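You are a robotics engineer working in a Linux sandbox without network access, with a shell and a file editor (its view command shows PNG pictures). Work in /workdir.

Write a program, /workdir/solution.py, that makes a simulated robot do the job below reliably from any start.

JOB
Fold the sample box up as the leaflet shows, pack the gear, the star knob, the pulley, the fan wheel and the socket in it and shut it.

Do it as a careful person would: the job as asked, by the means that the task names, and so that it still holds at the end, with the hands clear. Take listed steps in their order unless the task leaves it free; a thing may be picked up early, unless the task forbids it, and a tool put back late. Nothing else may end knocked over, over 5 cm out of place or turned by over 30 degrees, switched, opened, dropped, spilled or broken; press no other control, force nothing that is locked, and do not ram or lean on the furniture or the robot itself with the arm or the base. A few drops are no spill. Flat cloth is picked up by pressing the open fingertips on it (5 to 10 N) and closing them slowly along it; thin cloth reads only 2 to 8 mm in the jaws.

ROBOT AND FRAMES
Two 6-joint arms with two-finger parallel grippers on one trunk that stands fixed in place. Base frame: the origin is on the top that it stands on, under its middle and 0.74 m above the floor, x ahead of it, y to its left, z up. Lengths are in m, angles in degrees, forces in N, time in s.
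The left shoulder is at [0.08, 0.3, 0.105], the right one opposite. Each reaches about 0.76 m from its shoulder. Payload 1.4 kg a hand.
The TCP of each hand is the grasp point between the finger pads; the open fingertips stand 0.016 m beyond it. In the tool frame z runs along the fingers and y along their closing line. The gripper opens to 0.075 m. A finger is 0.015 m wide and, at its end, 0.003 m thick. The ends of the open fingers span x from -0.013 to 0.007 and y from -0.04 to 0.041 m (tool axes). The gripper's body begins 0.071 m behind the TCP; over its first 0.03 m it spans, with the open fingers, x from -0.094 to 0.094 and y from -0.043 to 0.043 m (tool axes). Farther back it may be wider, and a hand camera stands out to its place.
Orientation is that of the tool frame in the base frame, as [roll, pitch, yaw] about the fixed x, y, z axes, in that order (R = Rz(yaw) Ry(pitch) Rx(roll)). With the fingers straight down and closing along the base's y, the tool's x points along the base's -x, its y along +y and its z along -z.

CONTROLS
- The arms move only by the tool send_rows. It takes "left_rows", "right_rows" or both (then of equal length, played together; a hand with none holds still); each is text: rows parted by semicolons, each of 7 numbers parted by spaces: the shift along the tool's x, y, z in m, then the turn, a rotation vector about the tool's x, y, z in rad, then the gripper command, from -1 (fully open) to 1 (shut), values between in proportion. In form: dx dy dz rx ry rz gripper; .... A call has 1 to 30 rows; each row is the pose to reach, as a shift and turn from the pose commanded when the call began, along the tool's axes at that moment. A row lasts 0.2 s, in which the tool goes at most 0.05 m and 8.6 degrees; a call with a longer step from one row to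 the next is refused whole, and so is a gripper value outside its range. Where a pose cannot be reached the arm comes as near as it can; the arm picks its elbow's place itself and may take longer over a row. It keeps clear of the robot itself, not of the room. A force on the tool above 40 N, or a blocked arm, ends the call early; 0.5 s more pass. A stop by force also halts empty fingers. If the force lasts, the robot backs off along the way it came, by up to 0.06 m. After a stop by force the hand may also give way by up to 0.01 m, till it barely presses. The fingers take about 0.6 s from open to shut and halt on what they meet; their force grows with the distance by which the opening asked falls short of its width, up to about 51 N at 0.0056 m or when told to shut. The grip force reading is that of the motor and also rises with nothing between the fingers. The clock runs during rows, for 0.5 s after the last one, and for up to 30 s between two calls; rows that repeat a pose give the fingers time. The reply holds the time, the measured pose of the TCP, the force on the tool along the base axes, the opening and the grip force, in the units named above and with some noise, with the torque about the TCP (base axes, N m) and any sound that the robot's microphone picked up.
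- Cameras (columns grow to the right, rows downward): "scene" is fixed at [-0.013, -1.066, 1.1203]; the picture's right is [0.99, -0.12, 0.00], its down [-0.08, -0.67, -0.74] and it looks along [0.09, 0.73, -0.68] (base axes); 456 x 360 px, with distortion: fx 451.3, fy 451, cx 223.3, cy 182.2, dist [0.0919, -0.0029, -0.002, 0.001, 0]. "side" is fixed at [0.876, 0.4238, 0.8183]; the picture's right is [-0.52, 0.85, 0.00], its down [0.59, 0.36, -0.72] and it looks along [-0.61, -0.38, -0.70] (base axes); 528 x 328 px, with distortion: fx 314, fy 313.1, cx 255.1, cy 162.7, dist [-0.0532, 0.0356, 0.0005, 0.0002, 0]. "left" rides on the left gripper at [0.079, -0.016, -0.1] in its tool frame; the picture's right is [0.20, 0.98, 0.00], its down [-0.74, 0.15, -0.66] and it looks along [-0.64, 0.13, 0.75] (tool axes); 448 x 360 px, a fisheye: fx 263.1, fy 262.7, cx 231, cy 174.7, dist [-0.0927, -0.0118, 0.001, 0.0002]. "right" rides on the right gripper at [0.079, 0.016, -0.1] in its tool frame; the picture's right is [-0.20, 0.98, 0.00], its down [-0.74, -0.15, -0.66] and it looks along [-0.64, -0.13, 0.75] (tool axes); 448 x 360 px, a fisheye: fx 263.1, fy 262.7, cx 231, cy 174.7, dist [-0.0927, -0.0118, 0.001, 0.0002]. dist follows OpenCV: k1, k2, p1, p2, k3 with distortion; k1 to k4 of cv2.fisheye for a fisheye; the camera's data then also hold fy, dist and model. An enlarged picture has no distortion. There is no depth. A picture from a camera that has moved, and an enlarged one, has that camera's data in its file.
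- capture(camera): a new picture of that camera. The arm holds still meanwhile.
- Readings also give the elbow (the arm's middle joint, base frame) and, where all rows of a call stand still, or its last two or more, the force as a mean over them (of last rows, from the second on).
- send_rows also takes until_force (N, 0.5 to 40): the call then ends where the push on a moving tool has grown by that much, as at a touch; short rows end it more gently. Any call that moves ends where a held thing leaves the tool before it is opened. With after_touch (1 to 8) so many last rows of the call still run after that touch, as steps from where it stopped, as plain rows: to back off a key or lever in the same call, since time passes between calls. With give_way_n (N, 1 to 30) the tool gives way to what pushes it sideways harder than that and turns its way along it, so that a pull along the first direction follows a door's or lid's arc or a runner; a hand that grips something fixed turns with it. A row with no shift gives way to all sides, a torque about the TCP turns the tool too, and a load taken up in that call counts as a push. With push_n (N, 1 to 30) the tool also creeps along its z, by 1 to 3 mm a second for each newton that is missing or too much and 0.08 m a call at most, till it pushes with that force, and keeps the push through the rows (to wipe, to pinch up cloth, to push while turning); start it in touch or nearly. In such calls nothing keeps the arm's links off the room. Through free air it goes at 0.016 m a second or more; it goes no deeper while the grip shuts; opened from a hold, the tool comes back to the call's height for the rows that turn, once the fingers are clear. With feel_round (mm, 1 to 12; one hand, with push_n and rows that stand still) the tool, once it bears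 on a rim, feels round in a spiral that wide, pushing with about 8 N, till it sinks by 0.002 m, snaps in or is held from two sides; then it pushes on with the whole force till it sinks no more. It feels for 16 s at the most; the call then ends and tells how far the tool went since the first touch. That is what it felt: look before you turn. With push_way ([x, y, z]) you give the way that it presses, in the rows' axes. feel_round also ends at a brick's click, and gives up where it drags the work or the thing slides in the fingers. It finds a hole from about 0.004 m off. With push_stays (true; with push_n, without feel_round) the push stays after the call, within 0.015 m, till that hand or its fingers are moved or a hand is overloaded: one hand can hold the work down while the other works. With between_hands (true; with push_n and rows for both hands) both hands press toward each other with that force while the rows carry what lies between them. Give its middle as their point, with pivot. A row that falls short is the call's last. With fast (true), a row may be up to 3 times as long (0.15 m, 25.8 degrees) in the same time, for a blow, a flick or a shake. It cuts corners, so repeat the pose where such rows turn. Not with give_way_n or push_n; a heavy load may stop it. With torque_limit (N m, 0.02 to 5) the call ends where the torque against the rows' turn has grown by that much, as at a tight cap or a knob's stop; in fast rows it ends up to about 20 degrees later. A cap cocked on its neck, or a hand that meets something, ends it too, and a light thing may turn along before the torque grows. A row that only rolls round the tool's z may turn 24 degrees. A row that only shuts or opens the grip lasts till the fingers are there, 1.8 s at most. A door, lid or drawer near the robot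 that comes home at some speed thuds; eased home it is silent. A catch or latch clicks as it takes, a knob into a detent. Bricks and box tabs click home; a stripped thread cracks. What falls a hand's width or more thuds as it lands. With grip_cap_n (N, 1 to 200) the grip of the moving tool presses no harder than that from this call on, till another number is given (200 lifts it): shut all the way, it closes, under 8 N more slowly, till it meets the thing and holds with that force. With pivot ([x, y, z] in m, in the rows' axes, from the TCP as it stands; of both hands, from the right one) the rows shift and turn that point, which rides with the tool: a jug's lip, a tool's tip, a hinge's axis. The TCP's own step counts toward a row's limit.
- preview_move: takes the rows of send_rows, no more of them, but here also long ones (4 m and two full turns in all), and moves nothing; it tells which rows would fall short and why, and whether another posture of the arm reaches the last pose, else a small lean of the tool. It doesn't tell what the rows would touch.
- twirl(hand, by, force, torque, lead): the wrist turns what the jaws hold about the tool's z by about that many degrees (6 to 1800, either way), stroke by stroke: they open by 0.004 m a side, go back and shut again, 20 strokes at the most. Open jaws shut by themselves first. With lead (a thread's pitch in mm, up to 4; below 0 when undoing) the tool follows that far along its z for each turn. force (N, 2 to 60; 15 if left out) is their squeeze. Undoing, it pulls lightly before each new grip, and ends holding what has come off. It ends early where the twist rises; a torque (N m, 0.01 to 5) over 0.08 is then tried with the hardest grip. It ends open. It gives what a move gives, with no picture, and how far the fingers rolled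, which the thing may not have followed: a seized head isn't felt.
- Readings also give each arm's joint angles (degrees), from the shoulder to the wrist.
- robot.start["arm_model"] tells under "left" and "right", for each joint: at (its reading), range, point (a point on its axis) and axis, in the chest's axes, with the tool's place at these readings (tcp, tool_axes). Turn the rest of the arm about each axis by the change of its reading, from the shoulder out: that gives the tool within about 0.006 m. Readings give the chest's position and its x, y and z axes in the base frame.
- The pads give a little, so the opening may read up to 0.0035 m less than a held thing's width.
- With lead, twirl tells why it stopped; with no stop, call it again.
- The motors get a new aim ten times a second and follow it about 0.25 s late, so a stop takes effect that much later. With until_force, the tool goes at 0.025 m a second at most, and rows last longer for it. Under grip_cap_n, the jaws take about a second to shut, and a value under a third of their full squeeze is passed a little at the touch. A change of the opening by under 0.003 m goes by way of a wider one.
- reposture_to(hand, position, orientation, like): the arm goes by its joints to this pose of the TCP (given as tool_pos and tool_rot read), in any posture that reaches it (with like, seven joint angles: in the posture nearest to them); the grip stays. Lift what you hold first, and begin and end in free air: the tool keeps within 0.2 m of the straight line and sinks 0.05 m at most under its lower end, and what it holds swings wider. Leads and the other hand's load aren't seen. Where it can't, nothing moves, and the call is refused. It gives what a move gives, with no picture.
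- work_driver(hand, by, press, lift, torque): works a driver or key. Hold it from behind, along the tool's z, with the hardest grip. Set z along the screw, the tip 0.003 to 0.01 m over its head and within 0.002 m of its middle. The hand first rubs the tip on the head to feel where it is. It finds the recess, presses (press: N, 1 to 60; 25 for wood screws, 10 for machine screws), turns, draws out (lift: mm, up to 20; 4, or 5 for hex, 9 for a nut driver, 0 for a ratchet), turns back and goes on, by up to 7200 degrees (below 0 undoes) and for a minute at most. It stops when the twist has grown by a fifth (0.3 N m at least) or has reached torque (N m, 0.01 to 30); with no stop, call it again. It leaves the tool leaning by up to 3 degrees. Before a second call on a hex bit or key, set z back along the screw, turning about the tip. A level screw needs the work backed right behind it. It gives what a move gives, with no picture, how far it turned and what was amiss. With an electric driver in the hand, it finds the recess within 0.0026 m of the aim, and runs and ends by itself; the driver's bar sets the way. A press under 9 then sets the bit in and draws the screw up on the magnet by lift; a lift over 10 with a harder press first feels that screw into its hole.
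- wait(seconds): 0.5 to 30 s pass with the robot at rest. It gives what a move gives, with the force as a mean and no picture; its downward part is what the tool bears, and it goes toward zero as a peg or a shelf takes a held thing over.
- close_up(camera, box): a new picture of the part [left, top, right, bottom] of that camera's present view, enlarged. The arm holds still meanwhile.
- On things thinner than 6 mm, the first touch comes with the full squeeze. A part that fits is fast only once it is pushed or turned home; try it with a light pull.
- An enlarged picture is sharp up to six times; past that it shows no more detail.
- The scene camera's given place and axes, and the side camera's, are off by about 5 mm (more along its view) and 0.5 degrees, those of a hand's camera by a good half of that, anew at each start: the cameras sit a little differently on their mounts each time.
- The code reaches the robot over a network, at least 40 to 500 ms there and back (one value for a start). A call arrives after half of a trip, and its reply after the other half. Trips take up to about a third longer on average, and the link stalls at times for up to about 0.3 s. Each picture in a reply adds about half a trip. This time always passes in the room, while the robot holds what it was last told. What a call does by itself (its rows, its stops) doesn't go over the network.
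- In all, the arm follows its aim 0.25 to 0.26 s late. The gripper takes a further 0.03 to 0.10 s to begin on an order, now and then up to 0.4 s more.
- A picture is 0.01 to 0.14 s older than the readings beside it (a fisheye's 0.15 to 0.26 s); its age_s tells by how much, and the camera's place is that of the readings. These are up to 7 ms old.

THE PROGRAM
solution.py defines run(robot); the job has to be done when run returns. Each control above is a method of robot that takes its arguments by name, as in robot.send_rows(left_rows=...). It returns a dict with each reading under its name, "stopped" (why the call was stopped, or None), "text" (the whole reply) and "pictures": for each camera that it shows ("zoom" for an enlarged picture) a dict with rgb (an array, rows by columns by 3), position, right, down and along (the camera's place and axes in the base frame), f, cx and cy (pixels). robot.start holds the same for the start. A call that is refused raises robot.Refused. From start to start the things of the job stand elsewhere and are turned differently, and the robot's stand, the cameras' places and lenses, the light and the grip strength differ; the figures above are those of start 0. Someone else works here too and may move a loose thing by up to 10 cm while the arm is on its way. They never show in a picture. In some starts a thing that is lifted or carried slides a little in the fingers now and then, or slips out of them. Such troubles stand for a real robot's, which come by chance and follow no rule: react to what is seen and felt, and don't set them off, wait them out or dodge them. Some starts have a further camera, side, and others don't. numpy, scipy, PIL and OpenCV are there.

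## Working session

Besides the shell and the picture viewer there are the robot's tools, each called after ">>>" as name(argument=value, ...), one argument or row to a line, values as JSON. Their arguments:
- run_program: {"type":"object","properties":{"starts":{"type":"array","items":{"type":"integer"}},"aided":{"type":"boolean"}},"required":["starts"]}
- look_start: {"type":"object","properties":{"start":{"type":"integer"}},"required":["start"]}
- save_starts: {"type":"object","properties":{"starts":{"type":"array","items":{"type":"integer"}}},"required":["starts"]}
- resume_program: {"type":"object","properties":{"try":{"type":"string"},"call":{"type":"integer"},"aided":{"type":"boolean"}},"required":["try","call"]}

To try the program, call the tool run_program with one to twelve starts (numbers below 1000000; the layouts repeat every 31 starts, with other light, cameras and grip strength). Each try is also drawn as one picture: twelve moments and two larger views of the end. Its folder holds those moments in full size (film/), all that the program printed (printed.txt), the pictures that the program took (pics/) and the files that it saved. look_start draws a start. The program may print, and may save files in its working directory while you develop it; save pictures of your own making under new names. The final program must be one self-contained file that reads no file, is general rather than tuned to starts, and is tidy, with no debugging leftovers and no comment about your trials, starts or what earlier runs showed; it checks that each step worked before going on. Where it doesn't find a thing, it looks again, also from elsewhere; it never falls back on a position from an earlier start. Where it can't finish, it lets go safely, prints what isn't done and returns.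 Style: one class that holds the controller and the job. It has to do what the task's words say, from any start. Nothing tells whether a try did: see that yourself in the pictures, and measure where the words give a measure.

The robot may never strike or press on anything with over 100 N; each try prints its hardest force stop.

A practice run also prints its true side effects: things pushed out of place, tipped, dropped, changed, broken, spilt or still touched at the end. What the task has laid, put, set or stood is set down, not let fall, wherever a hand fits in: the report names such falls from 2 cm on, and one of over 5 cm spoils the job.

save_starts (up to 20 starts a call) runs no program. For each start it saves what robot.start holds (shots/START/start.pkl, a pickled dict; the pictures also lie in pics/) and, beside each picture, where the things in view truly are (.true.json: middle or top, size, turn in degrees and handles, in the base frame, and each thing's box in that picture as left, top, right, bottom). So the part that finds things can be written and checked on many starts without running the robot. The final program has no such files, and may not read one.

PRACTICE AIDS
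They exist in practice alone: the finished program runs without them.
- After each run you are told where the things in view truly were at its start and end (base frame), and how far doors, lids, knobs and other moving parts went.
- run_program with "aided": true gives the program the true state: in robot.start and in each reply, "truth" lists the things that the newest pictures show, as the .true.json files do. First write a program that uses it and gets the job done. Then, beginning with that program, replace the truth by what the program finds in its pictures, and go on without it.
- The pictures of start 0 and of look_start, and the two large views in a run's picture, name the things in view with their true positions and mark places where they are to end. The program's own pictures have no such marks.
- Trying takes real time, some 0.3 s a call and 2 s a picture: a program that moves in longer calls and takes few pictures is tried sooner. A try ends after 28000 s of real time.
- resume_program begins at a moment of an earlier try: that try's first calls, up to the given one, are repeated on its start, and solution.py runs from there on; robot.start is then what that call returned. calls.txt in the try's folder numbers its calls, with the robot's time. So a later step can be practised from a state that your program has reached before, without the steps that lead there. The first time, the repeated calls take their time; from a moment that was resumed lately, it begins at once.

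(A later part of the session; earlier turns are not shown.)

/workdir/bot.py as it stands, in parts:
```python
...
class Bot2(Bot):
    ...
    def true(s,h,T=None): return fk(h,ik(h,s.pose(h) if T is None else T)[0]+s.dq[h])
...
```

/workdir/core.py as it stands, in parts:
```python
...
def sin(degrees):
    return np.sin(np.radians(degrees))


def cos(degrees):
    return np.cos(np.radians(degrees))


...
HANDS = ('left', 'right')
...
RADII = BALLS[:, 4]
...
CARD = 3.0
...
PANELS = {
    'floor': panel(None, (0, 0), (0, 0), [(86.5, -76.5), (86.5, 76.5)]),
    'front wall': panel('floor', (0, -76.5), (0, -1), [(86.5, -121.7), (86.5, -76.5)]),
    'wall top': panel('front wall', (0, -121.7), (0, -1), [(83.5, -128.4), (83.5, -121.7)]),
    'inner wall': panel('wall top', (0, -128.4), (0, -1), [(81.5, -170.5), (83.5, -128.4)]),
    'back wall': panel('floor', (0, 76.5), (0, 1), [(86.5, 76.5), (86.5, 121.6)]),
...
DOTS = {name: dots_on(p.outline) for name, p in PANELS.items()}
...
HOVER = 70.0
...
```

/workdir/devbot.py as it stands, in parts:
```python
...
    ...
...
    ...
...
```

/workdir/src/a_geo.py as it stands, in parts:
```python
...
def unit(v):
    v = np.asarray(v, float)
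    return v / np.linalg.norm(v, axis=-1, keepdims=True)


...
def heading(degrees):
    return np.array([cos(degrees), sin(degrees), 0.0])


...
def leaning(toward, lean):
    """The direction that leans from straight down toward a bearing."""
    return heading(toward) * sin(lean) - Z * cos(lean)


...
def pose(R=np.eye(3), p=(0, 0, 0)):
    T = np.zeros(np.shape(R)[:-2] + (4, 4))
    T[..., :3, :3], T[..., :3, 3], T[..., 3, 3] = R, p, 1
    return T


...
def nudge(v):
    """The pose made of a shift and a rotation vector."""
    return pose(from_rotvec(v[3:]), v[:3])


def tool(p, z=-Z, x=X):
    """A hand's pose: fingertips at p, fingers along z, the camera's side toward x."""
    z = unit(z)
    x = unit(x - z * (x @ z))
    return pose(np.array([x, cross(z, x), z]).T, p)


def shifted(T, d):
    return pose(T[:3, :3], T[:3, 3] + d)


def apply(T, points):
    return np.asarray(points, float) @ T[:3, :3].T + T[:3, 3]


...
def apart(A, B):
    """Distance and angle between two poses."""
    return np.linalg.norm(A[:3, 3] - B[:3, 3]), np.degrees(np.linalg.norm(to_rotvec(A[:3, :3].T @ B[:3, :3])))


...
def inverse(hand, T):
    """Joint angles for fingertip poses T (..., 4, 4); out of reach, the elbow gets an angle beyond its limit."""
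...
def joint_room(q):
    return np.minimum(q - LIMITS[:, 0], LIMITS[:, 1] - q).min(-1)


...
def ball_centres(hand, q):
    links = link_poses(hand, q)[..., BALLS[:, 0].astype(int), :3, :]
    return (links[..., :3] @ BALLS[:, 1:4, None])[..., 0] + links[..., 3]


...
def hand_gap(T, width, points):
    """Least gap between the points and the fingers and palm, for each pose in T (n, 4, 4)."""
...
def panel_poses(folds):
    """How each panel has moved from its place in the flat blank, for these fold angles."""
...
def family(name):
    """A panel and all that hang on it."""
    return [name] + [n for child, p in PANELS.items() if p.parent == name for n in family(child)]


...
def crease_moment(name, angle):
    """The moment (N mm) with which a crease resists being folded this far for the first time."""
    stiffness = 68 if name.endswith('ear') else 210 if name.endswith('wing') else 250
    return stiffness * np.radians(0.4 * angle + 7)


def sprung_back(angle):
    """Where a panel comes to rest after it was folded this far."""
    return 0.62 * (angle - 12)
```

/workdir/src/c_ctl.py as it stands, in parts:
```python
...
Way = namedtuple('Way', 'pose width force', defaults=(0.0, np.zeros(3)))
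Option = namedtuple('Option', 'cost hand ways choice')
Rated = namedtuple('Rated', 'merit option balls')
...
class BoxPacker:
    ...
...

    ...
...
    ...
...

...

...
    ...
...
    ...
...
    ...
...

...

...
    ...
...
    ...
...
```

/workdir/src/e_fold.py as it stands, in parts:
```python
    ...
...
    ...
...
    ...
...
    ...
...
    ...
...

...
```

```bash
        self.commanded = {hand: self.read_pose(hand) for hand in HANDS}
        self.aim = {hand: Way(self.read_pose(hand), self.width(hand)) for hand in HANDS}
        self.holder = None
        self.box = None
        self.folds = {name: 0.0 for name, p in PANELS.items() if p.parent}
        self.outward, self.edge = None, None
        self.parts = {}

    # ------------------------------------------------------------ readings

    def read_pose(self, hand):
        roll, pitch, yaw = np.radians(self.reading[f'{hand}_tool_rot'])
        R = spin(2, yaw) @ spin(1, pitch) @ spin(0, roll)
        return pose(R, np.multiply(self.reading[f'{hand}_tool_pos'], 1000)) @ inv(TIP_TO_TCP)

    def joints(self, hand):
        """The true joint angles: the readings with the calibrated offsets."""
        return inverse(hand, self.read_pose(hand)) + self.offsets[hand]

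    def tip(self, hand):
        """Where the fingertips truly are, in the box frame."""
        return inv(self.box) @ forward(hand, self.joints(hand))

    def width(self, hand):
        return self.reading[f'{hand}_width'] * 1000

    def call(self, control, **arguments):
        reply = getattr(self.robot, control)(**arguments)
        if 'left_tool_pos' in reply:
            self.reading = reply
        return reply

    # ------------------------------------------------------------ moving

    def send(self, hand, rows, **options):
        """Plays rows of (joint angles, width). Tells whether the hand got through them."""
        for first in range(0, len(rows), 30):
            origin, text = inv(self.commanded[hand] @ TIP_TO_TCP), []
            for q, width in rows[first:first + 30]:
                goal = forward(hand, q - self.offsets[hand])
                step = origin @ goal @ TIP_TO_TCP
                numbers = [*step[:3, 3] / 1000, *to_rotvec(step[:3, :3]), np.clip(1 - 2 * width / OPEN, -1, 1)]
                text.append(' '.join(f'{n:.6f}' for n in numbers))
            reply = self.call('send_rows', **{f'{hand}_rows': ';'.join(text)}, **options)
            self.commanded[hand] = goal
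            if reply['stopped'] or any(key.startswith(f'{hand} hand out of reach') for key in reply):
                self.commanded[hand] = self.read_pose(hand)
                self.aim[hand] = Way(forward(hand, self.joints(hand)), width)
                return False
        return True

    def follow(self, hand, ways, speed=20, turn=6.5, dwell=1, **options):
        """Takes the fingertips straight from way to way (box frame), aiming past by what the joints give."""
        rows, last = [], self.aim[hand]
        for way in ways:
            way = Way(self.box @ way.pose, way.width, self.box[:3, :3] @ way.force)
            length, angle = apart(last.pose @ TIP_TO_TCP, way.pose @ TIP_TO_TCP)
            count = int(max(length / speed, angle / turn, np.linalg.norm(way.force - last.force) / 3)) + 1
            for t in np.arange(1, count + 1) / count:
                q = inverse(hand, blend(last.pose, way.pose, t))
                q = q + give(hand, q, last.force + t * (way.force - last.force))
                if joint_room(q - self.offsets[hand]) < -0.02:
                    raise Trouble(f'the {hand} arm cannot reach')
                rows.append((q, last.width + t * (way.width - last.width)))
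            last = way
        self.aim[hand] = last
        return self.send(hand, rows + rows[-1:] * dwell, **options)

    def aimed(self, hand):
        """The way that a hand was last sent to, in the box frame."""
        aim = self.aim[hand]
        return Way(inv(self.box) @ aim.pose, aim.width, aim.force @ self.box[:3, :3])

    def grip(self, hand, width, force=200, dwell=3):
        self.aim[hand] = self.aim[hand]._replace(width=width)
        return self.follow(hand, [self.aimed(hand)], dwell=dwell, grip_cap_n=force)

    def obstacles(self, without=(), folds=None):
        """Points on the card that stands off the table and on the parts, in the base frame."""
        poses = panel_poses({**self.folds, **(folds or {})})
        points = np.vstack([apply(self.box @ poses[name], DOTS[name]) for name in PANELS if name not in without])
        tops = [centre + 16 * heading(a) for centre in self.parts.values() for a in range(0, 360, 90)]
        return np.vstack([points[points[:, 2] > 6], *tops, (0, 0, 0)])

    def comfort(self, hand, q, width, points):
        """For each posture in q (n, 6): 1 if it has room all round, below 0 if it is impossible. Also its balls."""
        balls = ball_centres(hand, q)
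        low = balls[..., 2] - RADII
        post = np.hypot(balls[..., 0], balls[..., 1]) - RADII - np.where(low < 120, 55, 30)
        table = np.maximum(low, balls @ self.outward - RADII - self.edge)[:, BALLS[:, 0] > 0]
        score = np.min([(joint_room(q - self.offsets[hand]) - 0.03) / 0.15, post.min(1) / 25, table.min(1) / 15], 0)
        open_ones = np.flatnonzero(score > 0)
        for some in np.array_split(open_ones, len(open_ones) // 100 + 1) if len(open_ones) else ():
            fingers = hand_gap(forward(hand, q[some]), np.broadcast_to(width, len(q))[some], points) - CARD / 2
            arm = (cdist(balls[some].reshape(-1, 3), points).min(1).reshape(len(some), -1) - RADII).min(1)
            score[some] = np.min([score[some], fingers / 8, arm / 15], 0)
        return np.minimum(score, 1), balls

    def route(self, hand, goal, width):
        """Joint angles along a free way to the goal angles, straight or over one more posture, or None."""
        start, points = inverse(hand, self.aim[hand].pose), self.obstacles()
        others = ball_centres(OTHER[hand], self.joints(OTHER[hand]))
        detours = sorted(product((0, -20, 20), (0, -12, -25, -40), (0, -15, 15), (0, -25), (0,), (0,)), key=np.linalg.norm)
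        best, best_score = None, 0
        for detour in detours:
            via = (start + goal) / 2 + np.radians(detour)
            q = np.vstack([np.linspace(start, via, 9), np.linspace(via, goal, 9)[1:]])
            score, balls = self.comfort(hand, q, max(width, self.aim[hand].width), points)
            score = np.minimum(score, (ball_gap(balls, others) - 6) / 25)
            ends = np.clip(np.interp(range(17), [0, 4, 12, 16], [score[0], 1, 1, score[-1]]), 0.01, 1)
            score = ((score + 0.01 - np.minimum(score[[0, -1]].min(), 0)) / ends).min()
            if score > best_score:
                best, best_score = (start, via, goal), score
            if score > 0.7:
                break
        return best

    def travel(self, hand, goal, width):
        """Swings the arm by its joints to a fingertip pose (base frame), clear of everything known."""
        q = inverse(hand, goal)
        stops = self.route(hand, q, width)
        if stops is None:
            raise Trouble(f'no free way for the {hand} arm')
        rows = []
        for a, b in zip(stops, stops[1:]):
            path = forward(hand, np.linspace(a, b, 13)) @ TIP_TO_TCP
            steps = np.array([apart(A, B) for A, B in zip(path, path[1:])])
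            rows += [(q, width) for q in np.linspace(a, b, int(12 * (steps / (44, 7.8)).max()) + 2)[1:]]
        self.aim[hand] = Way(goal, width)
        if not self.send(hand, rows + rows[-1:], grip_cap_n=200):
            raise Trouble(f'the {hand} arm was stopped on its way')

    def parking(self, hand):
        return tool((330, 370 * SIGN[hand], 140), leaning(15 * SIGN[hand], 20), -X)

    def park(self, hand):
        if hand == self.holder:
            self.let_go()
        if apart(self.aim[hand].pose, self.parking(hand))[0] > 5:
            self.travel(hand, self.parking(hand), 0)

    # ------------------------------------------------------------ choosing hands and postures

    def rate(self, options, points):
        """The possible options, best first."""
        rated = []
        for hand in HANDS:
            own = [option for option in options if option.hand == hand]
            if own:
                q = inverse(hand, self.box @ np.array([[way.pose for way in option.ways] for option in own]))
                reached = np.flatnonzero(joint_room(q).min(1) > 0)
                widths = [way.width for i in reached for way in own[i].ways]
                score, balls = self.comfort(hand, q[reached].reshape(-1, 6), widths, points)
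                score, balls = score.reshape(-1, q.shape[1]).min(1), balls.reshape(-1, q.shape[1], len(RADII), 3)
                rated += [Rated(s - own[i].cost, own[i], b) for i, s, b in zip(reached, score, balls) if s > 0]
        return sorted(rated, key=lambda r: -r.merit)

    def choose(self, what, work, partners):
        """The best pair of a rated way to work and a rated posture of the other arm."""
        best, best_merit = None, -np.inf
        for worker in work[:60]:
            free = [p for p in partners if p.option.hand != worker.option.hand][:150]
            if not free or worker.merit + free[0].merit <= best_merit:
                continue
            gaps = ball_gap(np.array([p.balls for p in free]), worker.balls).min(1)
            for partner, gap in zip(free, gaps):
                merit = worker.merit + partner.merit - max(0, 35 - gap) / 20
                if gap > 10 and merit > best_merit:
                    best, best_merit = (worker.option, partner.option), merit
        if best is None:
            raise Trouble(f'no posture found to {what}')
        return best

    def clear_away(self, hand, option):
        """Parks a hand if it is near where the other one is going to be."""
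        balls = ball_centres(option.hand, inverse(option.hand, self.box @ np.array([way.pose for way in option.ways])))
        if ball_gap(balls, ball_centres(hand, self.joints(hand))).min() < 45:
            self.park(hand)

    def approach(self, hand, way):
        """Travels to a way (box frame); the other arm makes room unless it holds the box."""
        goal = self.box @ way.pose
        if self.holder != OTHER[hand] and self.route(hand, inverse(hand, goal), way.width) is None:
            self.park(OTHER[hand])
        self.travel(hand, goal, way.width)

    def alone(self, what, options, without=()):
        """Chooses among options for one hand and brings that hand to the option's first way."""
        self.let_go()
        rated = self.rate(options, self.obstacles(without))
        if not rated:
            raise Trouble(f'no posture found to {what}')
        option = rated[0].option
        self.clear_away(OTHER[option.hand], option)
        self.approach(option.hand, option.ways[0])
        return option

    def with_holder(self, what, options, without, spots, stages, force=18):
        """Like alone, but the other hand first presses on one of the spots, clear of the folds in stages."""
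        holds = []
        for (rank, spot), hand in product(enumerate(spots), HANDS):
            home = bearing(apply(inv(self.box), FOOT[hand])[:2] - spot)
            leans = [(0, 0)] + list(product((180, 135, 225, 90, 270), (15, 30)))
            for (toward, lean), roll in product(leans, (0, 50, -50, 95, -95)):
                down = tool((*spot, CARD), leaning(home + toward, lean), heading(home + roll))
                ways = [Way(shifted(down, HOVER * Z)), Way(down)]
                holds.append(Option(rank / 30 + lean / 150 + abs(roll) / 2000, hand, ways, None))
        if self.holder and np.hypot(*(self.tip(self.holder)[:2, 3] - spots).T).min() < 25:
            holds.append(Option(-0.3, self.holder, [self.aimed(self.holder)] * 2, 'stay'))
        points = np.vstack([self.obstacles(folds=folds) for folds in [{}] + stages])
        work, hold = self.choose(what, self.rate(options, self.obstacles(without)), self.rate(holds, points))
        if hold.choice != 'stay':
            self.let_go()
            self.clear_away(work.hand, hold)
            self.approach(hold.hand, hold.ways[0])
            self.look()
            down = hold.ways[1].pose
            self.follow(hold.hand, [Way(shifted(down, 6 * Z)), Way(shifted(down, 5 * Z)), Way(down), Way(down, 0, -force * Z)])
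            self.holder = hold.hand
        self.approach(work.hand, work.ways[0])
        return work

    def let_go(self):
        """Lifts the hand that holds the box down."""
        if self.holder:
            hand, self.holder = self.holder, None
            down = self.aimed(hand).pose
            self.follow(hand, [Way(down), Way(shifted(down, HOVER * Z))], dwell=0)
E
cat > src/e_fold.py <<'E'

    # ------------------------------------------------------------ folding

    def prise(self, name):
        """Lifts a flat panel's edge: one finger presses the card down, the other one nips the edge and rolls up."""
        p = PANELS[name]
        across = cross(p.out, Z)

        def jaws(roll, width, side, along, press=0, shut=False):
            anchor = p.hinge + across * along + p.out * (reach_of(name) - 70) + Z * CARD / 2
            middle = anchor + (p.out * cos(roll) + Z * sin(roll)) * width / 2
            return Way(tool(middle, p.out * sin(roll) - Z * cos(roll), side * across), 0 if shut else width, -press * Z)

        def raised(way, height):
            return way._replace(pose=shifted(way.pose, height * Z))

        options = [Option((28 - top) / 20 + abs(along) / 200, hand,
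                          [raised(jaws(0, OPEN, side, along), HOVER), jaws(-3, OPEN, side, along), jaws(top, OPEN, side, along)],
                          (side, along, top))
                   for hand, side, along, top in product(HANDS, (1, -1), (0, 25, -25), (28, 22))]
        option = self.alone(f'lift the {name}', options, family(name))
        hand, (side, along, top) = option.hand, option.choice
        self.look()
        self.follow(hand, [raised(jaws(-3.5, OPEN, side, along), 8)])
        self.follow(hand, [raised(jaws(-3.5, OPEN, side, along), 1), raised(jaws(-3.5, OPEN, side, along, 20), 1)], speed=5)
        for roll, press, shrink in ((15, 20, 3), (top, 28, 9)):
            self.aim[hand] = self.aim[hand]._replace(width=0)
            self.follow(hand, [raised(jaws(-2, 70, side, along, 20, True), 0.6)], dwell=4, grip_cap_n=12)
            width = self.width(hand)
            self.follow(hand, [jaws(roll / 2, width - shrink / 3, side, along, press, True),
                               jaws(roll, width - shrink, side, along, press, True)], turn=4, dwell=0)
            self.note(f'nip {width:.1f} {self.width(hand):.1f}')
            self.aim[hand] = self.aim[hand]._replace(width=OPEN)
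            if roll < top:
                self.follow(hand, [jaws(roll, OPEN, side, along, 20), jaws(-2, OPEN, side, along, 20)])
        self.follow(hand, [jaws(top, OPEN, side, along, 20)] * 2 + [jaws(top, OPEN, side, along),
                           raised(jaws(top / 2, OPEN, side, along), 30), option.ways[0]], grip_cap_n=200)
        self.folds[name] = 23.0
        self.look()

    def push_over(self, name, top, spots, seconds):
        """Folds a lifted panel past upright with one fingertip, so that it stays up when let go."""
        p = PANELS[name]
        across, far, start = cross(p.out, Z), reach_of(name), self.folds[name]
        overlap = np.clip(far * sin(start) - 4, 4, 10)

        def finger(angle, side, lean, gap=0, load=1):
            def ray(a):
                return p.out * cos(a) + Z * sin(a)
            contact = max(angle, 99 - lean)
            spot = p.hinge + far * ray(angle) + CARD / 2 * ray(angle - 90) - overlap * ray(contact) + (2 + gap) * ray(contact - 90)
            force = crease_moment(name, max(angle, 90)) / (far - overlap) * ray(max(angle, 90) + 90)
            return Way(tool(spot, -p.out * sin(lean) - Z * cos(lean), side * across), 0, load * force)

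        def above(way):
            return Way(shifted(way.pose, (HOVER - way.pose[2, 3]) * Z))

        options = [Option(abs(lean - 12) / 100, hand, [above(finger(start, side, lean, 10)), finger(start, side, lean, 10),
                                                       finger(80, side, lean), finger(top, side, lean)], (side, lean))
                   for hand, side, lean in product(HANDS, (1, -1), (12, 22, 32, 2))]
        option = self.with_holder(f'fold the {name}', options, family(name), spots, [{name: 90}, {name: top}])
        hand, grasp = option.hand, option.choice
        self.look()
        self.follow(hand, [finger(start, *grasp, 10, 0)], dwell=0)
        self.follow(hand, [finger(start, *grasp, 0, 0)] + [finger(a, *grasp) for a in np.linspace(start, top + 4, 18)])
        self.folds[name] = top
        self.note('over', hand)
        self.call('wait', seconds=seconds)
        rest = sprung_back(top)
        self.follow(hand, [finger(a, *grasp, 3, 0) for a in np.linspace(top, rest - 20, 6)] + [above(finger(rest - 20, *grasp, 8))])
        self.folds[name] = rest
        self.look()

    def fold_ear(self, name, top=152, seconds=3):
        """Swings an ear inward, far past square, with the edge of the shut fingers."""
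        p = PANELS[name]

        def finger(angle, turns, lean, gap=0, load=1):
            T = panel_poses({**self.folds, name: angle})[name]
            inward = T[:3, 2]
            spot = apply(T, p.hinge + 40 * p.out - (7.5 + gap) * Z)
            facing = heading(bearing(inward) + np.interp(angle, [0, 150], turns))
            return Way(tool((*spot[:2], 22), leaning(*lean), facing), 0, load * inward * crease_moment(name, angle) / 40)

        def above(way):
            return Way(shifted(way.pose, (HOVER + 8 - way.pose[2, 3]) * Z))

        options = []
        for turns, lean in product(product((-70, -35, 0, 35, 70), repeat=2), ((0, 0), (0, 15), (90, 15), (180, 15), (270, 15))):
            ways = [above(finger(0, turns, lean, 12))] + [finger(a, turns, lean, 12 * (a == 0)) for a in (0, 50, 100, top)]
            options += [Option(np.abs(turns).sum() / 1500 + lean[1] / 100, hand, ways, (turns, lean)) for hand in HANDS]
        sign = np.sign(p.hinge[:2])
        spots = [-sign * spot for spot in ((45, 35), (50, 0), (20, 50), (50, -35))]
        option = self.with_holder(f'fold the {name}', options, [name], spots, [{name: 100}])
        hand, grasp = option.hand, option.choice
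        self.look()
        self.follow(hand, [finger(0, *grasp, 12, 0)] + [finger(a, *grasp) for a in np.linspace(0, top, 16)])
        self.folds[name] = top
        self.note('over', hand)
        self.call('wait', seconds=seconds)
        self.follow(hand, [finger(a, *grasp, 3, 0) for a in np.linspace(top, 72, 6)] + [above(finger(72, *grasp, 5))])
        self.folds[name] = sprung_back(top)
        self.look()

    def slide(self, goal):
        """Takes the box by a wall that stands and slides it to a pose on the table."""
        walls = [name for name in ('left side', 'right side', 'front wall') if self.folds[name] > 65]
        move = inv(self.box) @ goal
        options = []
        for name, along, side, hand in product(walls, (0, 30, -30), (1, -1), HANDS):
            p = PANELS[name]
            across = cross(p.out, Z)
            middle = p.hinge + across * along + 22 * Z + p.out * (33 * cos(self.folds[name]) - 3.3 * (name == 'front wall'))
            grasp = tool(middle, -Z, side * across)
            ways = [Way(T, 36) for T in (shifted(grasp, 55 * Z), grasp, move @ grasp, shifted(move @ grasp, 55 * Z))]
            options.append(Option(abs(along) / 300, hand, ways, None))
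        option = self.alone('slide the box', options, PANELS)
        hand, (over, grasp, _, _) = option.hand, option.ways
        self.look()
        self.follow(hand, [over, grasp])
        self.grip(hand, 0, 25)
        self.note('pinch', hand)
        there = inv(self.box) @ goal @ grasp.pose
        self.follow(hand, [Way(shifted(grasp.pose, 3 * Z)), Way(shifted(there, 3 * Z)), Way(there)], speed=14, turn=4)
        self.box = goal
        self.grip(hand, 36, dwell=1)
        self.follow(hand, [over])
        self.look()

    def station(self, inside, along=205):
        """A pose of the box with its front toward the table's edge and its middle this far from the edge."""
        middle = self.outward * (self.edge - inside) + cross(Z, self.outward) * along
        return flat_pose(*middle[:2], bearing(self.outward) + 90)

    def roll_front(self):
        """Lifts the inner wall where it overhangs the table, rolls it over the ears and squeezes its tabs home."""
        names = ('front wall', 'wall top', 'inner wall')

        def finger(angles, lean, side, width=0, gap=0, load=0, push=0):
            T = panel_poses({**self.folds, **dict(zip(names, angles))})['inner wall']
            spot = apply(T, (0, -158, -1.5 - gap))
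            along = leaning(90, lean)
            middle = spot - cross(X, along) * width / 2
            return Way(tool(middle, along, side * X), width, load * T[:3, 2] + push * Y)

        def script(side):
            return [finger((0, 0, 0), 55, side, gap=11), finger((10, 2, 2), 55, side, gap=6), finger((25, 5, 4), 55, side, gap=1, load=1),
                    finger((45, 10, 8), 50, side, load=1), finger((65, 18, 15), 40, side, load=2), finger((80, 26, 22), 25, side, load=2),
                    finger((90, 34, 30), 12, side, load=3), finger((90, 45, 42), 0, side, 46, load=4),
                    finger((90, 55, 53), 0, side, 44, load=5), finger((90, 66, 66), 0, side, 32, load=4),
                    finger((90, 78, 78), 0, side, 20, load=2), finger((90, 88, 88), 0, side, 10)]

        options = []
        for hand, side in product(HANDS, (1, -1)):
            ways = script(side)
            before = shifted(ways[0].pose, -28 * Y)
            options.append(Option(0, hand, [Way(shifted(before, 60 * Z)), Way(before)] + ways, side))
        option = self.with_holder('roll the front wall', options, PANELS, [(0, 50), (35, 50), (-35, 50)], [])
        hand = option.hand
        self.look()
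        self.follow(hand, option.ways[1:3])
        for way in option.ways[3:]:
            self.follow(hand, [way], speed=10)
            self.note('roll', hand)
        self.grip(hand, 0, 30)
        self.note('shut', hand)
        self.grip(hand, 30)
        self.follow(hand, [Way(shifted(self.aimed(hand).pose, 55 * Z), 30)])
        self.folds.update(dict.fromkeys(names, 90.0))
        self.look()
E
cat > mk.sh <<'E'
cd /workdir; cat src/[a-z]_*.py > core.py
E
cat > devbot.py <<'E'
import sys,pickle,time,json,os,traceback
sys.path.insert(0,'/workdir')
from core import *
import core
np.set_printoptions(precision=1,suppress=True,linewidth=200)
def short(n): return ''.join(w[0] for w in n.split())
class Dev(BoxPacker):
    cams=('scene',)
    def __init__(s,robot,prev=None,n=None):
        s.n=0;s.log=[];BoxPacker.__init__(s,robot);s.truth={};s.t0=time.time();s.c0=time.process_time()
        if prev:
            L=pickle.load(open(f'/workdir/runs/{prev}/log.pkl','rb'));s.__dict__.update(pickle.loads([l for l in L if l['n']==n][0]['state']));s.n=n
        else: s.fixed={c:robot.start['pictures'][c] for c in('scene','side') if c in robot.start['pictures']}
    def snap(s):
        if s.log: s.log[-1]['state']=pickle.dumps({k:v for k,v in s.__dict__.items() if k not in('robot','log','t0','c0','fixed','reading')}|{'reading':{k:v for k,v in s.reading.items() if k not in('pictures','truth','text')}}|{'fixed':{c:{k:(v if k!='rgb' else np.broadcast_to(np.zeros((1,1,1),bool),(1,1,1))) for k,v in p.items()}|{'shape':p.get('shape') or p['rgb'].shape} for c,p in s.fixed.items()}})
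    def call(s,control,**a):
        if s.log and 'state' not in s.log[-1]: s.snap()
        r=BoxPacker.call(s,control,**a);s.n+=1
        s.fresh={t['name']:t for t in r.get('truth') or []}
        s.log.append(dict(n=s.n,control=control,camera=a.get('camera'),r={k:v for k,v in s.reading.items() if k not in('pictures','text','truth')},truth=r.get('truth'),pics=r.get('pictures') if control in('capture','close_up') else None))
        if control in('send_rows','wait'):
            for t in r['text'].split('\n'):
                if not t.startswith(('left_','right_','time','chest','left joints','right joints')) and t.strip(): print('  >>',s.n,t[:160])
        return r
    def save(s): s.snap();pickle.dump(s.log,open('log.pkl','wb'));print('real %.0f cpu %.0f'%(time.time()-s.t0,time.process_time()-s.c0))
    def mark(s,t): s.snap();print('== MARK',s.n,t,'t=%.0f'%s.reading['time'])
    def zoom(s,c,centre=None,size=420):
        import dev
        p=s.fixed[c];H,W=(p.get('shape') or p['rgb'].shape)[:2]
        if centre is None: centre=(0,40,30)
        X=apply(s.box,centre)/1000;u,v=dev.proj(p,X);w=min(W,max(W/6,size/1000*p['f']/np.linalg.norm(p['position']-X)))/2;h=w*H/W
        u=np.clip(u,w,W-w);v=np.clip(v,h,H-h)
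        s.call('close_up',camera=c,box=[int(round(x)) for x in(u-w,v-h,u+w,v+h)]);return s.fresh
    def read_truth(s,T,update=True):
        T={k[11:]:t for k,t in T.items() if k.startswith('sample box')}
        ang={k:t['now'] for k,t in T.items() if 'now' in t};o=''
        if '' in T:
            A=[(0,0)];B=[T['']['centre'][:2]];y0=T['']['yaw']
            for k in('left side','right side','front wall','back wall'):
                if k in T: A.append(PANELS[k].hinge[:2]);B.append(T[k]['pivot'][:2])
            A=np.array(A);B=np.array(B)*1e3
            x=least_squares(lambda x:np.r_[((A@spin(2,np.radians(x[2]))[:2,:2].T+x[:2]-B)/.3).ravel(),(x[2]-y0)/.3],[*B[0],y0]).x
            new=flat_pose(*x)
            if s.box is not None:
                D=inv(s.box)@new
                if apart(D,np.eye(4))[0]>1.5 or apart(D,np.eye(4))[1]>1: o='moved %s %.0f '%(D[:2,3],bearing(D[:,0]))
            if T['']['tilt']>1: o+='TILT %s '%T['']['tilt']
            if update: s.box=new
        ch={k:v for k,v in ang.items() if abs(v-s.truth.get(k,0))>1.5};s.truth.update(ch)
        if update: s.folds.update(ang)
        return o+' '.join('%s=%d'%(short(k),v) for k,v in sorted(ch.items()))
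    def look(s,*a,**k):
        T={}
        for c in s.cams: T.update(s.zoom(c))
        o=s.read_truth(T)
        if o: print(s.n,'look',o)
    def note(s,txt,hand=None,pic=True):
        o=''
        if hand:
            T=s.tip(hand);o='%s at %s lag %s F %s w %.1f '%(hand[0],T[:3,3],s.aimed(hand).pose[:3,3]-T[:3,3],np.array(s.reading[hand+'_ft_force'])@s.box[:3,:3],s.width(hand))
            if pic: o+=s.read_truth(s.zoom(s.cams[0]),False)
        print(s.n,txt,o)
    def choose(s,what,work,partners):
        try: w,p=BoxPacker.choose(s,what,work,partners)
        except Trouble: print('  none',what,len(work),len(partners));raise
        m=lambda o,L:[r.merit for r in L if r.option is o][0]
        print('  %s: %s %s m%.2f (%d) | %s %s m%.2f'%(what,w.hand[0],w.choice,m(w,work),len(work),p.choice or '',p.ways[-1].pose[:2,3],m(p,partners)));return w,p
    def alone(s,what,options,without=()):
        o=BoxPacker.alone(s,what,options,without);print('  %s: %s %s %s'%(what,o.hand[0],o.choice,o.ways[1].pose[:3,3]));return o
    def adopt(s,prev,n):
        "take over from an old-style run"
        l=[l for l in pickle.load(open(f'/workdir/runs/{prev}/log.pkl','rb')) if l['n']==n][0];st=l['state'];mm=lambda T:pose(T[:3,:3],T[:3,3]*1e3)
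        s.n=n;s.offsets=st['dq'];s.box=mm(st['B']);s.fixed=st['fixed'];s.reading=l['r']
        s.commanded={h:mm(l['cmd'][h])@inv(TIP_TO_TCP) for h in HANDS}
        s.aim={h:Way(forward(h,inverse(h,s.commanded[h])+s.offsets[h]),(1-st['g'][h])*37.5) for h in HANDS}
        s.outward,s.edge=heading(-45),325.
E
sh mk.sh; python3 - <<'E'
import core,kin,numpy as np
from core import *
q=np.radians([20,30,80,40,70,50])
for h in HANDS:
    T=forward(h,q);K=kin.fk(h,q);print((T@TIP_TO_TCP)[:3,3]-K[:3,3]*1e3,np.abs(T[:3,:3]-K[:3,:3]).max(),inverse(h,T)-q)
    import model;print(np.abs(np.sort(ball_centres(h,q),0)-np.sort(model.balls(h,q)*1e3,0)).max(), give(h,q,np.array([1,2,3.]))-kin.jac(h,q,(0,0,.016))[:3].T@[1,2,3]/[100,270,270,20,20,15])
E
```

```text
[ 0. -0. -0.] 0.0 [ 0. -0.  0.  0.  0. -0.]
1.1368683772161603e-13 [ 0. -0.  0.  0.  0.  0.]
[ 0.  0. -0.] 0.0 [ 0. -0.  0.  0.  0. -0.]
1.1368683772161603e-13 [-0. -0.  0.  0.  0.  0.]
```

```bash
cd /workdir; python3 - <<'E'
import re
s=open('src/c_ctl.py').read()
a=s.index("    def rate(self");b=s.index("    def choose(self")
s=s[:a]+'''    def rate(self, options, scenes):
        """The possible options, best first. scenes gives the obstacles for each way; the last one serves for the rest."""
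        rated = []
        for hand in HANDS:
            own = [option for option in options if option.hand == hand]
            if not own:
                continue
            q = inverse(hand, self.box @ np.array([[way.pose for way in option.ways] for option in own]))
            score = np.where(joint_room(q).min(1) > 0, 1.0, -1.0)
            for k in range(q.shape[1]):
                left = np.flatnonzero(score > 0)
                widths = [own[i].ways[k].width for i in left]
                score[left] = np.minimum(score[left], self.comfort(hand, q[left, k], widths, scenes[min(k, len(scenes) - 1)])[0])
            rated += [Rated(score[i] - own[i].cost, own[i], ball_centres(hand, q[i])) for i in np.flatnonzero(score > 0)]
        return sorted(rated, key=lambda r: -r.merit)

'''+s[b:]
s=s.replace("def alone(self, what, options, without=()):","def alone(self, what, options, scenes):").replace("rated = self.rate(options, self.obstacles(without))","rated = self.rate(options, scenes)")
s=s.replace("def with_holder(self, what, options, without, spots","def with_holder(self, what, options, scenes, spots").replace("self.rate(options, self.obstacles(without)), self.rate(holds, points))","self.rate(options, scenes), self.rate(holds, [points]))")
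s=s.replace("spots, stages, force=18)","spots, stages, leans=(15, 30))").replace("leans = [(0, 0)] + list(product((180, 135, 225, 90, 270), (15, 30)))\n            for (toward, lean), roll in product(leans,","slants = [(0, 0)] + list(product((180, 135, 225, 90, 270), leans))\n            for (toward, lean), roll in product(slants,").replace("-force * Z","-18 * Z")
open('src/c_ctl.py','w').write(s)
s=open('src/e_fold.py').read()
s=s.replace("options, family(name))","options, [self.obstacles(family(name))])").replace("options, family(name), spots","options, [self.obstacles(family(name))], spots").replace("options, [name], spots","options, [self.obstacles([name])], spots").replace("options, PANELS)","options, [self.obstacles(PANELS)])").replace("options, PANELS, [","options, [self.obstacles(PANELS)], [")
s+='''
    def lid_folds(self, back, lid):
        return {**self.folds, 'back wall': back, 'lid': lid}

    def raise_lid(self, top=112):
        """Swings lid and back wall up with a fingertip behind the flap, so that both stay half up."""
        def finger(angle, lean, side, along, gap=0, load=1):
            T = panel_poses(self.lid_folds(0.52 * angle, 0.48 * angle))['lid']
            corner = apply(T, (along, 266, 0))
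            contact = max(angle, 99 - lean)
            overlap = min(15, (corner[2] - 6) / cos(lean))
            spot = corner - overlap * (Y * cos(contact) + Z * sin(contact)) + (2 + gap) * (Y * sin(contact) - Z * cos(contact))
            return Way(tool(spot, leaning(270, lean), side * X), 0, load * T[:3, 2])

        def behind(way, back, up):
            return Way(shifted(way.pose, back * Y + up * Z))

        options = []
        for hand, grasp in product(HANDS, product((35, 25, 45), (1, -1), (0, 40, -40))):
            first = finger(0, *grasp, 14)
            ways = [behind(first, 15, 55), first, finger(40, *grasp), finger(80, *grasp), finger(top, *grasp)]
            options.append(Option(abs(grasp[0] - 35) / 100 + abs(grasp[2]) / 300, hand, ways, grasp))
        stages = [self.lid_folds(0.52 * a, 0.48 * a) for a in (80, top + 8)]
        option = self.with_holder('raise the lid', options, [self.obstacles(family('back wall'))],
                                  [(0, 20), (-40, 20), (40, 20)], stages, leans=(30, 45))
        hand, grasp = option.hand, option.choice
        self.look()
        self.follow(hand, [finger(0, *grasp, 14, 0)], dwell=0)
        for angles in ((0, 2, 4, 7, 11), (16, 22, 30, 40), (50, 60, 70, 80), (90, 100, top)):
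            self.follow(hand, [finger(a, *grasp) for a in angles], speed=12)
            self.note('lift', hand)
        self.call('wait', seconds=3)
        last = finger(35, *grasp, 5, 0)
        self.follow(hand, [finger(a, *grasp, 2, 0) for a in np.linspace(top, 40, 8)] + [last, behind(last, 15, 45)])
        self.folds = self.lid_folds(sprung_back(0.52 * top), sprung_back(0.48 * top))
        self.look()

    def shut_lid(self):
        """One hand clamps the front wall, the other one pushes the lid over, near its crease."""
        back, lid = self.folds['back wall'], self.folds['lid']
        stages = [(back, lid), (60, lid + 5), (78, lid + 10), (90, 40), (90, 58)]

        def finger(stage, toward, lean, roll, along, gap=0, load=1):
            T = panel_poses(self.lid_folds(*stage))['lid']
            spot = apply(T, (along, 121.6 + 35, -3 - gap))
            force = crease_moment('lid', stage[1]) / 35 * T[:3, 2] + 1.5 * T[:3, 1]
            return Way(tool(spot, leaning(toward, lean), cos(roll) * Z + sin(roll) * heading(toward + 90)), 0, load * force)

        pushes = []
        for hand, grasp in product(HANDS, product((195, 210, 225, 240, 300, 315, 330, 345), (50, 62, 74), (0, 45, -45, 90, -90), (55, 30, -30, -55))):
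            first = finger(stages[0], *grasp, 10)
            ways = [Way(first.pose @ pose(p=-60 * Z)), first] + [finger(stage, *grasp, 10) for stage in stages[1:]]
            pushes.append(Option(abs(grasp[3]) / 400, hand, ways, grasp))
        clamps = []
        for hand, along, lean, side in product(HANDS, (-52, 52), (40, 50, 30), (1, -1)):
            grasp = tool((along, -73.2, 24), leaning(0 if along < 0 else 180, lean), side * X)
            clamps.append(Option(0, hand, [Way(shifted(grasp, 50 * Z), 26), Way(grasp, 26)], (along, lean, side)))
        self.let_go()
        scenes = [self.obstacles(folds=self.lid_folds(*stage)) for stage in stages]
        swept = [self.obstacles(['front wall', 'wall top', 'inner wall', 'left front ear', 'right front ear'], self.lid_folds(*stage)) for stage in stages]
        push, clamp = self.choose('shut the lid', self.rate(pushes, scenes[:1] + scenes), self.rate(clamps, [np.vstack(swept)]))
        self.clear_away(push.hand, clamp)
        self.approach(clamp.hand, clamp.ways[0])
        self.look()
        self.follow(clamp.hand, clamp.ways)
        self.grip(clamp.hand, 0, 45)
        self.holder = clamp.hand
        self.note('clamp', clamp.hand)
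        hand, grasp = push.hand, push.choice
        self.approach(hand, push.ways[0])
        self.look()
        self.follow(hand, [finger(stages[0], *grasp, 10, 0)])
        for stage in stages:
            self.follow(hand, [finger(stage, *grasp)], speed=8)
            self.note('push', hand)
        self.look()
        return hand, grasp, clamp
'''
open('src/e_fold.py','w').write(s)
E
sh mk.sh
cat > mock.py <<'E'
from devbot import *
from scipy.spatial.transform import Rotation as Ro
class Refused(Exception): pass
class Mock:
    Refused=Refused
    def __init__(s,start):
        s.start=pickle.load(open(f'/workdir/shots/{start}/start.pkl','rb'));s.r={k:v for k,v in s.start.items() if k.startswith(('left','right','time'))};s.r.update(stopped=None,text='');s.calls=0
    def send_rows(s,**a):
        s.calls+=1
        for h in HANDS:
            if h+'_rows' not in a: continue
            T0=pose(Ro.from_euler('xyz',s.r[h+'_tool_rot'],degrees=True).as_matrix(),s.r[h+'_tool_pos']);P=np.eye(4);rows=[np.array(r.split(),float) for r in a[h+'_rows'].split(';')];assert len(rows)<=30
            for r in rows:
                T=nudge(r[:6]);d,w=apart(P,T);P=T
                if d>.05 or w>8.6: raise Refused(f'step {d} {w}')
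            T=T0@T;s.r[h+'_tool_pos']=list(T[:3,3]);s.r[h+'_tool_rot']=list(Ro.from_matrix(T[:3,:3]).as_euler('xyz',degrees=True))
            s.r[h+'_width']=(1-r[6])*.0375 if r[6]<1 or a.get('grip_cap_n',200)!=12 else .068
        s.r['time']+=.2*len(rows)+.8;return dict(s.r)
    def wait(s,seconds): s.r['time']+=seconds;return dict(s.r)
class MockDev(Dev):
    def look(s,*a,**k): pass
    def note(s,*a,**k): pass
    def snap(s): pass
def setup(b,start):
    tr={}
    for c in('scene','side','left','right'): tr.update({t['name']:t for t in json.load(open(f'/workdir/shots/{start}/pics/000_{c}.true.json'))['things']})
    b.read_truth(tr);a,d=pickle.load(open('/workdir/edges.pkl','rb'))[start]
    b.outward,b.edge=(heading(-45),325.) if a<-20 else (heading(0),d*1e3)
    b.parts={k:np.array(t['centre'])*1e3+(0,0,9) for k,t in tr.items() if k in('gear','star knob','pulley','fan wheel','socket')}
E
cat > m1.py <<'E'
from mock import *
def job(b):
    for n in('left side','right side'): b.prise(n)
    b.push_over('left side',140,[(30,0),(50,0),(30,40),(30,-40)],8);b.push_over('right side',140,[(-30,0),(-10,0),(-30,40),(-30,-40)],8)
    b.slide(b.station(125));b.mark('st1')
    b.fold_ear('right front ear');b.fold_ear('left front ear');b.roll_front();b.fold_ear('left back ear');b.fold_ear('right back ear')
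    b.slide(b.station(12));b.mark('st2')
    for n in('left lid wing','right lid wing','lid flap'): b.prise(n)
    b.push_over('lid flap',170,[(0,150),(40,150),(-40,150),(0,100)],8)
    b.push_over('left lid wing',162,[(45,190),(45,150),(40,100)],3);b.push_over('right lid wing',162,[(-30,190),(-30,150),(-40,100)],3)
    b.raise_lid();b.slide(b.station(125));b.mark('st3');b.parts={};b.shut_lid()
if __name__=='__main__':
  for st in map(int,sys.argv[1:]):
    m=Mock(st);b=MockDev(m);setup(b,st);print('START',st)
    try: job(b)
    except Trouble as e: print('TROUBLE',e,traceback.extract_tb(e.__traceback__)[2].name)
    print('t %.0f calls %d cpu %.0f'%(m.r['time'],m.calls,time.process_time()-b.c0))
E
OMP_NUM_THREADS=1 python3 m1.py 1
```

```text
START 1
  lift the left side: l (1, 25, 28) [-99.4  25.    1. ]
  lift the right side: l (-1, 0, 28) [99.4  0.   1. ]
  fold the left side: r (-1, 12) m1.00 (8) |  [50.  0.] m0.87
  fold the right side: l (-1, 12) m1.00 (4) |  [-30.  40.] m0.79Traceback (most recent call last):
  File "/workdir/m1.py", line 15, in <module>
    try: job(b)
         ~~~^^^
  File "/workdir/m1.py", line 5, in job
    b.slide(b.station(125));b.mark('st1')
    ~~~~~~~^^^^^^^^^^^^^^^^
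  File "/workdir/core.py", line 660, in slide
    option = self.alone('slide the box', options, [self.obstacles(PANELS)])
                                                   ~~~~~~~~~~~~~~^^^^^^^^
  File "/workdir/core.py", line 394, in obstacles
    points = np.vstack([apply(self.box @ poses[name], DOTS[name]) for name in PANELS if name not in without])
    return _nx.concatenate(arrs, 0, dtype=dtype, casting=casting)
           ~~~~~~~~~~~~~~~^^^^^^^^^^^^^^^^^^^^^^^^^^^^^^^^^^^^^^^
ValueError: need at least one array to concatenate
```

```bash
cd /workdir; python3 - <<'E'
s=open('src/c_ctl.py').read()
s=s.replace("def obstacles(self, without=(), folds=None):","def obstacles(self, without=(), folds=None, move=np.eye(4)):")
s=s.replace("points = np.vstack([apply(self.box @ poses[name], DOTS[name]) for name in PANELS if name not in without])","points = np.vstack([apply(self.box @ move @ poses[name], DOTS[name]) for name in PANELS if name not in without])")
open('src/c_ctl.py','w').write(s)
s=open('src/e_fold.py').read()
s=s.replace("""        option = self.alone('slide the box', options, [self.obstacles(PANELS)])""","""        tray = family('left side') + family('right side') + family('front wall')
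        option = self.alone('slide the box', options, [self.obstacles(tray)] * 2 + [self.obstacles(tray, move=move)])""")
s=s.replace("[self.obstacles(PANELS)], [","[self.obstacles(names + ('left front ear', 'right front ear'))], [")
open('src/e_fold.py','w').write(s)
E
sh mk.sh; export OMP_NUM_THREADS=1; python3 m1.py 1 | tail -n +6
```

```text
  slide the box: r None [-92.6   0.   23.5]
== MARK 41 st1 t=122
  fold the right front ear: l ((0, 35), (270, 15)) m0.83 (26) |  [-45.  35.] m0.74
  fold the left front ear: r ((70, 0), (0, 0)) m0.95 (38) |  [45. 35.] m0.75
  none roll the front wall 0 255
TROUBLE no posture found to roll the front wall roll_front
t 183 calls 53 cpu 2
```

```bash
cd /workdir; cat >> devbot.py <<'E'
def why(s,options,scenes,n=6):
    out=[]
    for o in options:
        q=inverse(o.hand,s.box@np.array([w.pose for w in o.ways]))
        sc=[s.comfort(o.hand,q[k:k+1],o.ways[k].width,scenes[min(k,len(scenes)-1)])[0][0] for k in range(len(q))];k=int(np.argmin(sc))
        b=ball_centres(o.hand,q[k]);low=b[:,2]-RADII
        out.append((min(sc),o.hand,o.choice,'way',k,np.degrees(q[k]).round(),'post %.0f low %.0f hand %.0f'%((np.hypot(b[:,0],b[:,1])-RADII-np.where(low<120,55,30)).min(),low.min(),hand_gap((s.box@o.ways[k].pose)[None],o.ways[k].width,scenes[min(k,len(scenes)-1)])[0]),np.round(sc,1)))
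    for x in sorted(out,key=lambda x:-x[0])[:n]: print('     ',*x[1:])
def rate(s,options,scenes):
    r=BoxPacker.rate(s,options,scenes)
    if not r: why(s,options,scenes)
    return r
Dev.rate=rate
E
python3 m1.py 1 | tail -n +10
```

```text
      right 1 way 11 [ 44.  15. 105.  60.  90. 179.] post 185 low 60 hand 55 [-2.5 -1.4 -1.2 -1.2 -1.4 -2.2 -3.7 -5.5 -6.8 -7.2 -7.2 -7.3 -7.2 -7.1]
      right -1 way 0 [ 11.  79. -57. 197.  47. -49.] post 207 low 60 hand 93 [-12.9 -12.1 -12.4 -12.2 -12.5  -2.6  -1.    0.4   1.    1.    1.    1.    1.    1. ]
      left 1 way 0 [ 53.  83. -57. 209.  84. -86.] post 132 low 60 hand 93 [-14.3 -13.7 -13.7 -13.9 -14.2 -14.1 -13.5 -12.4  -1.8   1.    1.    1.    1.    1. ]
      left -1 way 0 [ 45.  83. -57. 209.  90.  90.] post 85 low 60 hand 93 [-14.3 -13.8 -13.8 -14.  -14.2 -14.1 -13.6 -12.5  -1.4   1.    1.    1.    1.    1. ]
  none roll the front wall 0 255
TROUBLE no posture found to roll the front wall roll_front
t 183 calls 53 cpu 2
```

```bash
cd /workdir; python3 - <<'E'
s=open('src/e_fold.py').read()
a=s.index("        def finger(angles, lean, side, width=0");b=s.index("        option = self.with_holder('roll the front")
s=s[:a]+'''        # Fold angles, the hand's lean, its opening, the gap to the card and the force on it, stage by stage.
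        stages = (((0, 0, 0), 55, 0, 11, 0), ((10, 2, 2), 55, 0, 6, 0), ((25, 5, 4), 55, 0, 1, 1), ((45, 10, 8), 50, 0, 0, 1),
                  ((65, 18, 15), 40, 0, 0, 2), ((80, 26, 22), 25, 0, 0, 2), ((90, 34, 30), 12, 0, 0, 3),
                  ((90, 45, 42), 0, 46, 0, 4), ((90, 55, 53), 0, 44, 0, 5), ((90, 66, 66), 0, 32, 0, 4),
                  ((90, 78, 78), 0, 20, 0, 2), ((90, 88, 88), 0, 10, 0, 0))

        def finger(angles, lean, width, gap, load, side, slant, along):
            T = panel_poses({**self.folds, **dict(zip(names, angles))})['inner wall']
            middle = apply(T, (along, -158, -1.5 - gap)) - leaning(90, lean + 90) * width / 2
            fingers = leaning(90, lean) * cos(slant * lean / 55) + X * sin(slant * lean / 55)
            return Way(tool(middle, fingers, side * X), width, load * T[:3, 2])

        options = []
        for hand, side, slant, along in product(HANDS, (1, -1), (0, 15, 30, 42, -15, -30, -42), (0, 20, -20)):
            ways = [finger(*stage, side, slant, along) for stage in stages]
            before = shifted(ways[0].pose, -28 * Y)
            options.append(Option(abs(slant) / 150 + abs(along) / 200, hand, [Way(shifted(before, 50 * Z)), Way(before)] + ways,
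                                  (side, slant, along)))
'''+s[b:]
open('src/e_fold.py','w').write(s)
E
sh mk.sh; python3 m1.py 1 | tail -n +10
```

```text
  roll the front wall: r (-1, 30, 0) m0.80 (6) | stay [45. 35.] m1.30
      right ((-35, -70), (180, 15)) way 1 [  80.   21.  100.   72.   81. -110.] post -7 low 60 hand 23 [ 0.3 -0.3  0.8  0.5  1. ]
      right ((-35, -35), (180, 15)) way 1 [  80.   21.  100.   72.   81. -110.] post -7 low 60 hand 23 [ 0.3 -0.3  0.9  0.5  1. ]
      right ((-35, 0), (180, 15)) way 1 [  80.   21.  100.   72.   81. -110.] post -7 low 60 hand 23 [ 0.3 -0.3  1.   0.7  0.9]
      right ((-35, 35), (180, 15)) way 1 [  80.   21.  100.   72.   81. -110.] post -7 low 60 hand 23 [ 0.3 -0.3  1.   0.8  1. ]
      right ((-35, 70), (180, 15)) way 1 [  80.   21.  100.   72.   81. -110.] post -7 low 60 hand 23 [ 0.3 -0.3  1.   1.   1. ]
      right ((-70, -70), (180, 15)) way 1 [ 80.  26.  93.  73.  81. -75.] post -8 low 60 hand 33 [ 0.2 -0.3  0.7  0.5  1. ]
  none fold the left back ear 0 228
TROUBLE no posture found to fold the left back ear fold_ear
t 210 calls 69 cpu 3
```

```bash
cd /workdir; python3 - <<'E'
s=open('src/e_fold.py').read()
s=s.replace("""        sign = np.sign(p.hinge[:2])
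        spots = [-sign * spot for spot in ((45, 35), (50, 0), (20, 50), (50, -35))]
""","""        spots = [(-np.sign(p.hinge[0]) * x, y) for x, y in ((45, 35), (45, 55), (20, 50), (50, 20))]
""")
open('src/e_fold.py','w').write(s)
s=open('m1.py').read()
s=s.replace(";b.fold_ear('left back ear');b.fold_ear('right back ear')\n","\n").replace("b.mark('st2')","b.mark('st2');b.fold_ear('left back ear');b.fold_ear('right back ear')")
open('m1.py','w').write(s)
E
sh mk.sh; python3 m1.py 1 | tail -n +11
```

```text
  slide the box: r None [-92.6   0.   23.5]
== MARK 81 st2 t=230
  fold the left back ear: r ((-70, 70), (0, 15)) m0.71 (30) |  [45. 35.] m0.90
  none fold the right back ear 10 186
TROUBLE no posture found to fold the right back ear fold_ear
t 255 calls 83 cpu 4
```

```bash
cd /workdir; python3 - <<'E'
s=open('src/e_fold.py').read()
a=s.index("        def finger(angle, turns, lean, gap=0");b=s.index("        spots = [(-np.sign")
s=s[:a]+'''        swing = -np.sign(p.hinge[0] * p.hinge[1])
        poses = {}

        def finger(angle, turn, share, lean, gap=0, load=1):
            if angle not in poses:
                poses[angle] = panel_poses({**self.folds, name: angle})[name]
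            inward = poses[angle][:3, 2]
            T = tool((0, 0, 0), leaning(*lean), heading(turn - swing * share * angle))
            blade = T[:3, 0] @ inward
            thickness = 5 + max(2 * blade, -18 * blade) + max(0, -20 * T[:3, 2] @ inward)
            spot = apply(poses[angle], p.hinge + 38 * p.out - (CARD / 2 + thickness + gap) * Z)
            return Way(shifted(T, (*spot[:2], 24)), 0, load * inward * crease_moment(name, angle) / 38)

        def above(way):
            return Way(shifted(way.pose, (HOVER + 8 - way.pose[2, 3]) * Z))

        options = []
        for grasp in product(range(0, 360, 30), (0, 0.5, 1), ((0, 0), (0, 15), (90, 15), (180, 15), (270, 15))):
            ways = [finger(a, *grasp, 12 * (a == 0)) for a in (0, 50, 100, top)]
            slanted = sum(max(0, -way.pose[:3, 0] @ unit(way.force)) for way in ways)
            options += [Option(slanted / 12 + grasp[2][1] / 100, hand, [above(ways[0])] + ways, grasp) for hand in HANDS]
'''.replace("swing = -np.sign(p.hinge[0] * p.hinge[1])","swing = np.sign(p.hinge[0] * p.hinge[1])").replace("turn - swing","turn + swing")+s[b:]
s=s.replace("        p = PANELS[name]\n\n        swing","        p = PANELS[name]\n        swing")
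open('src/e_fold.py','w').write(s)
E
sh mk.sh; python3 m1.py 1 | tail -n +8
```

```text
  fold the right front ear: r (240, 0.5, (0, 15)) m0.77 (34) |  [-20.  50.] m0.79
  fold the left front ear: r (120, 0, (0, 0)) m0.96 (96) |  [45. 55.] m0.82
  roll the front wall: r (-1, 30, 0) m0.80 (6) |  [ 0. 50.] m0.85
  slide the box: r None [-92.6   0.   23.5]
== MARK 83 st2 t=229
  fold the left back ear: r (270, 0, (0, 15)) m0.85 (136) |  [45. 35.] m0.90
  fold the right back ear: l (150, 0, (270, 15)) m0.72 (69) |  [-50.  20.] m0.78
  lift the left lid wing: l (1, 0, 28) [-85.9 204.    1. ]
  lift the right lid wing: l (-1, 0, 28) [ 85.9 204.    1. ]
  lift the lid flap: l (-1, 0, 28) [  0.  267.9   1. ]
  fold the lid flap: l (1, 12) m1.00 (8) |  [  0. 100.] m0.90
      right (1, 2) way 1 [ 68.   2. 127.  49.  91. 113.] post -1 low 60 hand 29 [ 0.4 -0.   0.7  1. ]
      left (1, 2) way 1 [75. 26. 97. 59. 92. 30.] post -1 low 60 hand 29 [ 1. -0.  1.  1.]
      left (1, 12) way 1 [ 79.  31.  90.  65. 100.  34.] post -18 low 60 hand 35 [ 0.3 -0.7  1.   1. ]
      right (1, 12) way 1 [ 71.  -6. 136.  39.  95. 115.] post -18 low 60 hand 35 [ 0.1 -0.7  0.5  0.8]
      right (-1, 2) way 1 [ 83.  11. 116.  51.  91. -52.] post -24 low 60 hand 41 [ 0.  -1.   0.3  1. ]
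      left (1, 22) way 1 [ 82.  37.  83.  73. 107.  39.] post -33 low 51 hand 40 [-0.3 -1.3 -0.1  1. ]
  none fold the left lid wing 0 227
TROUBLE no posture found to fold the left lid wing push_over
t 384 calls 128 cpu 3
```

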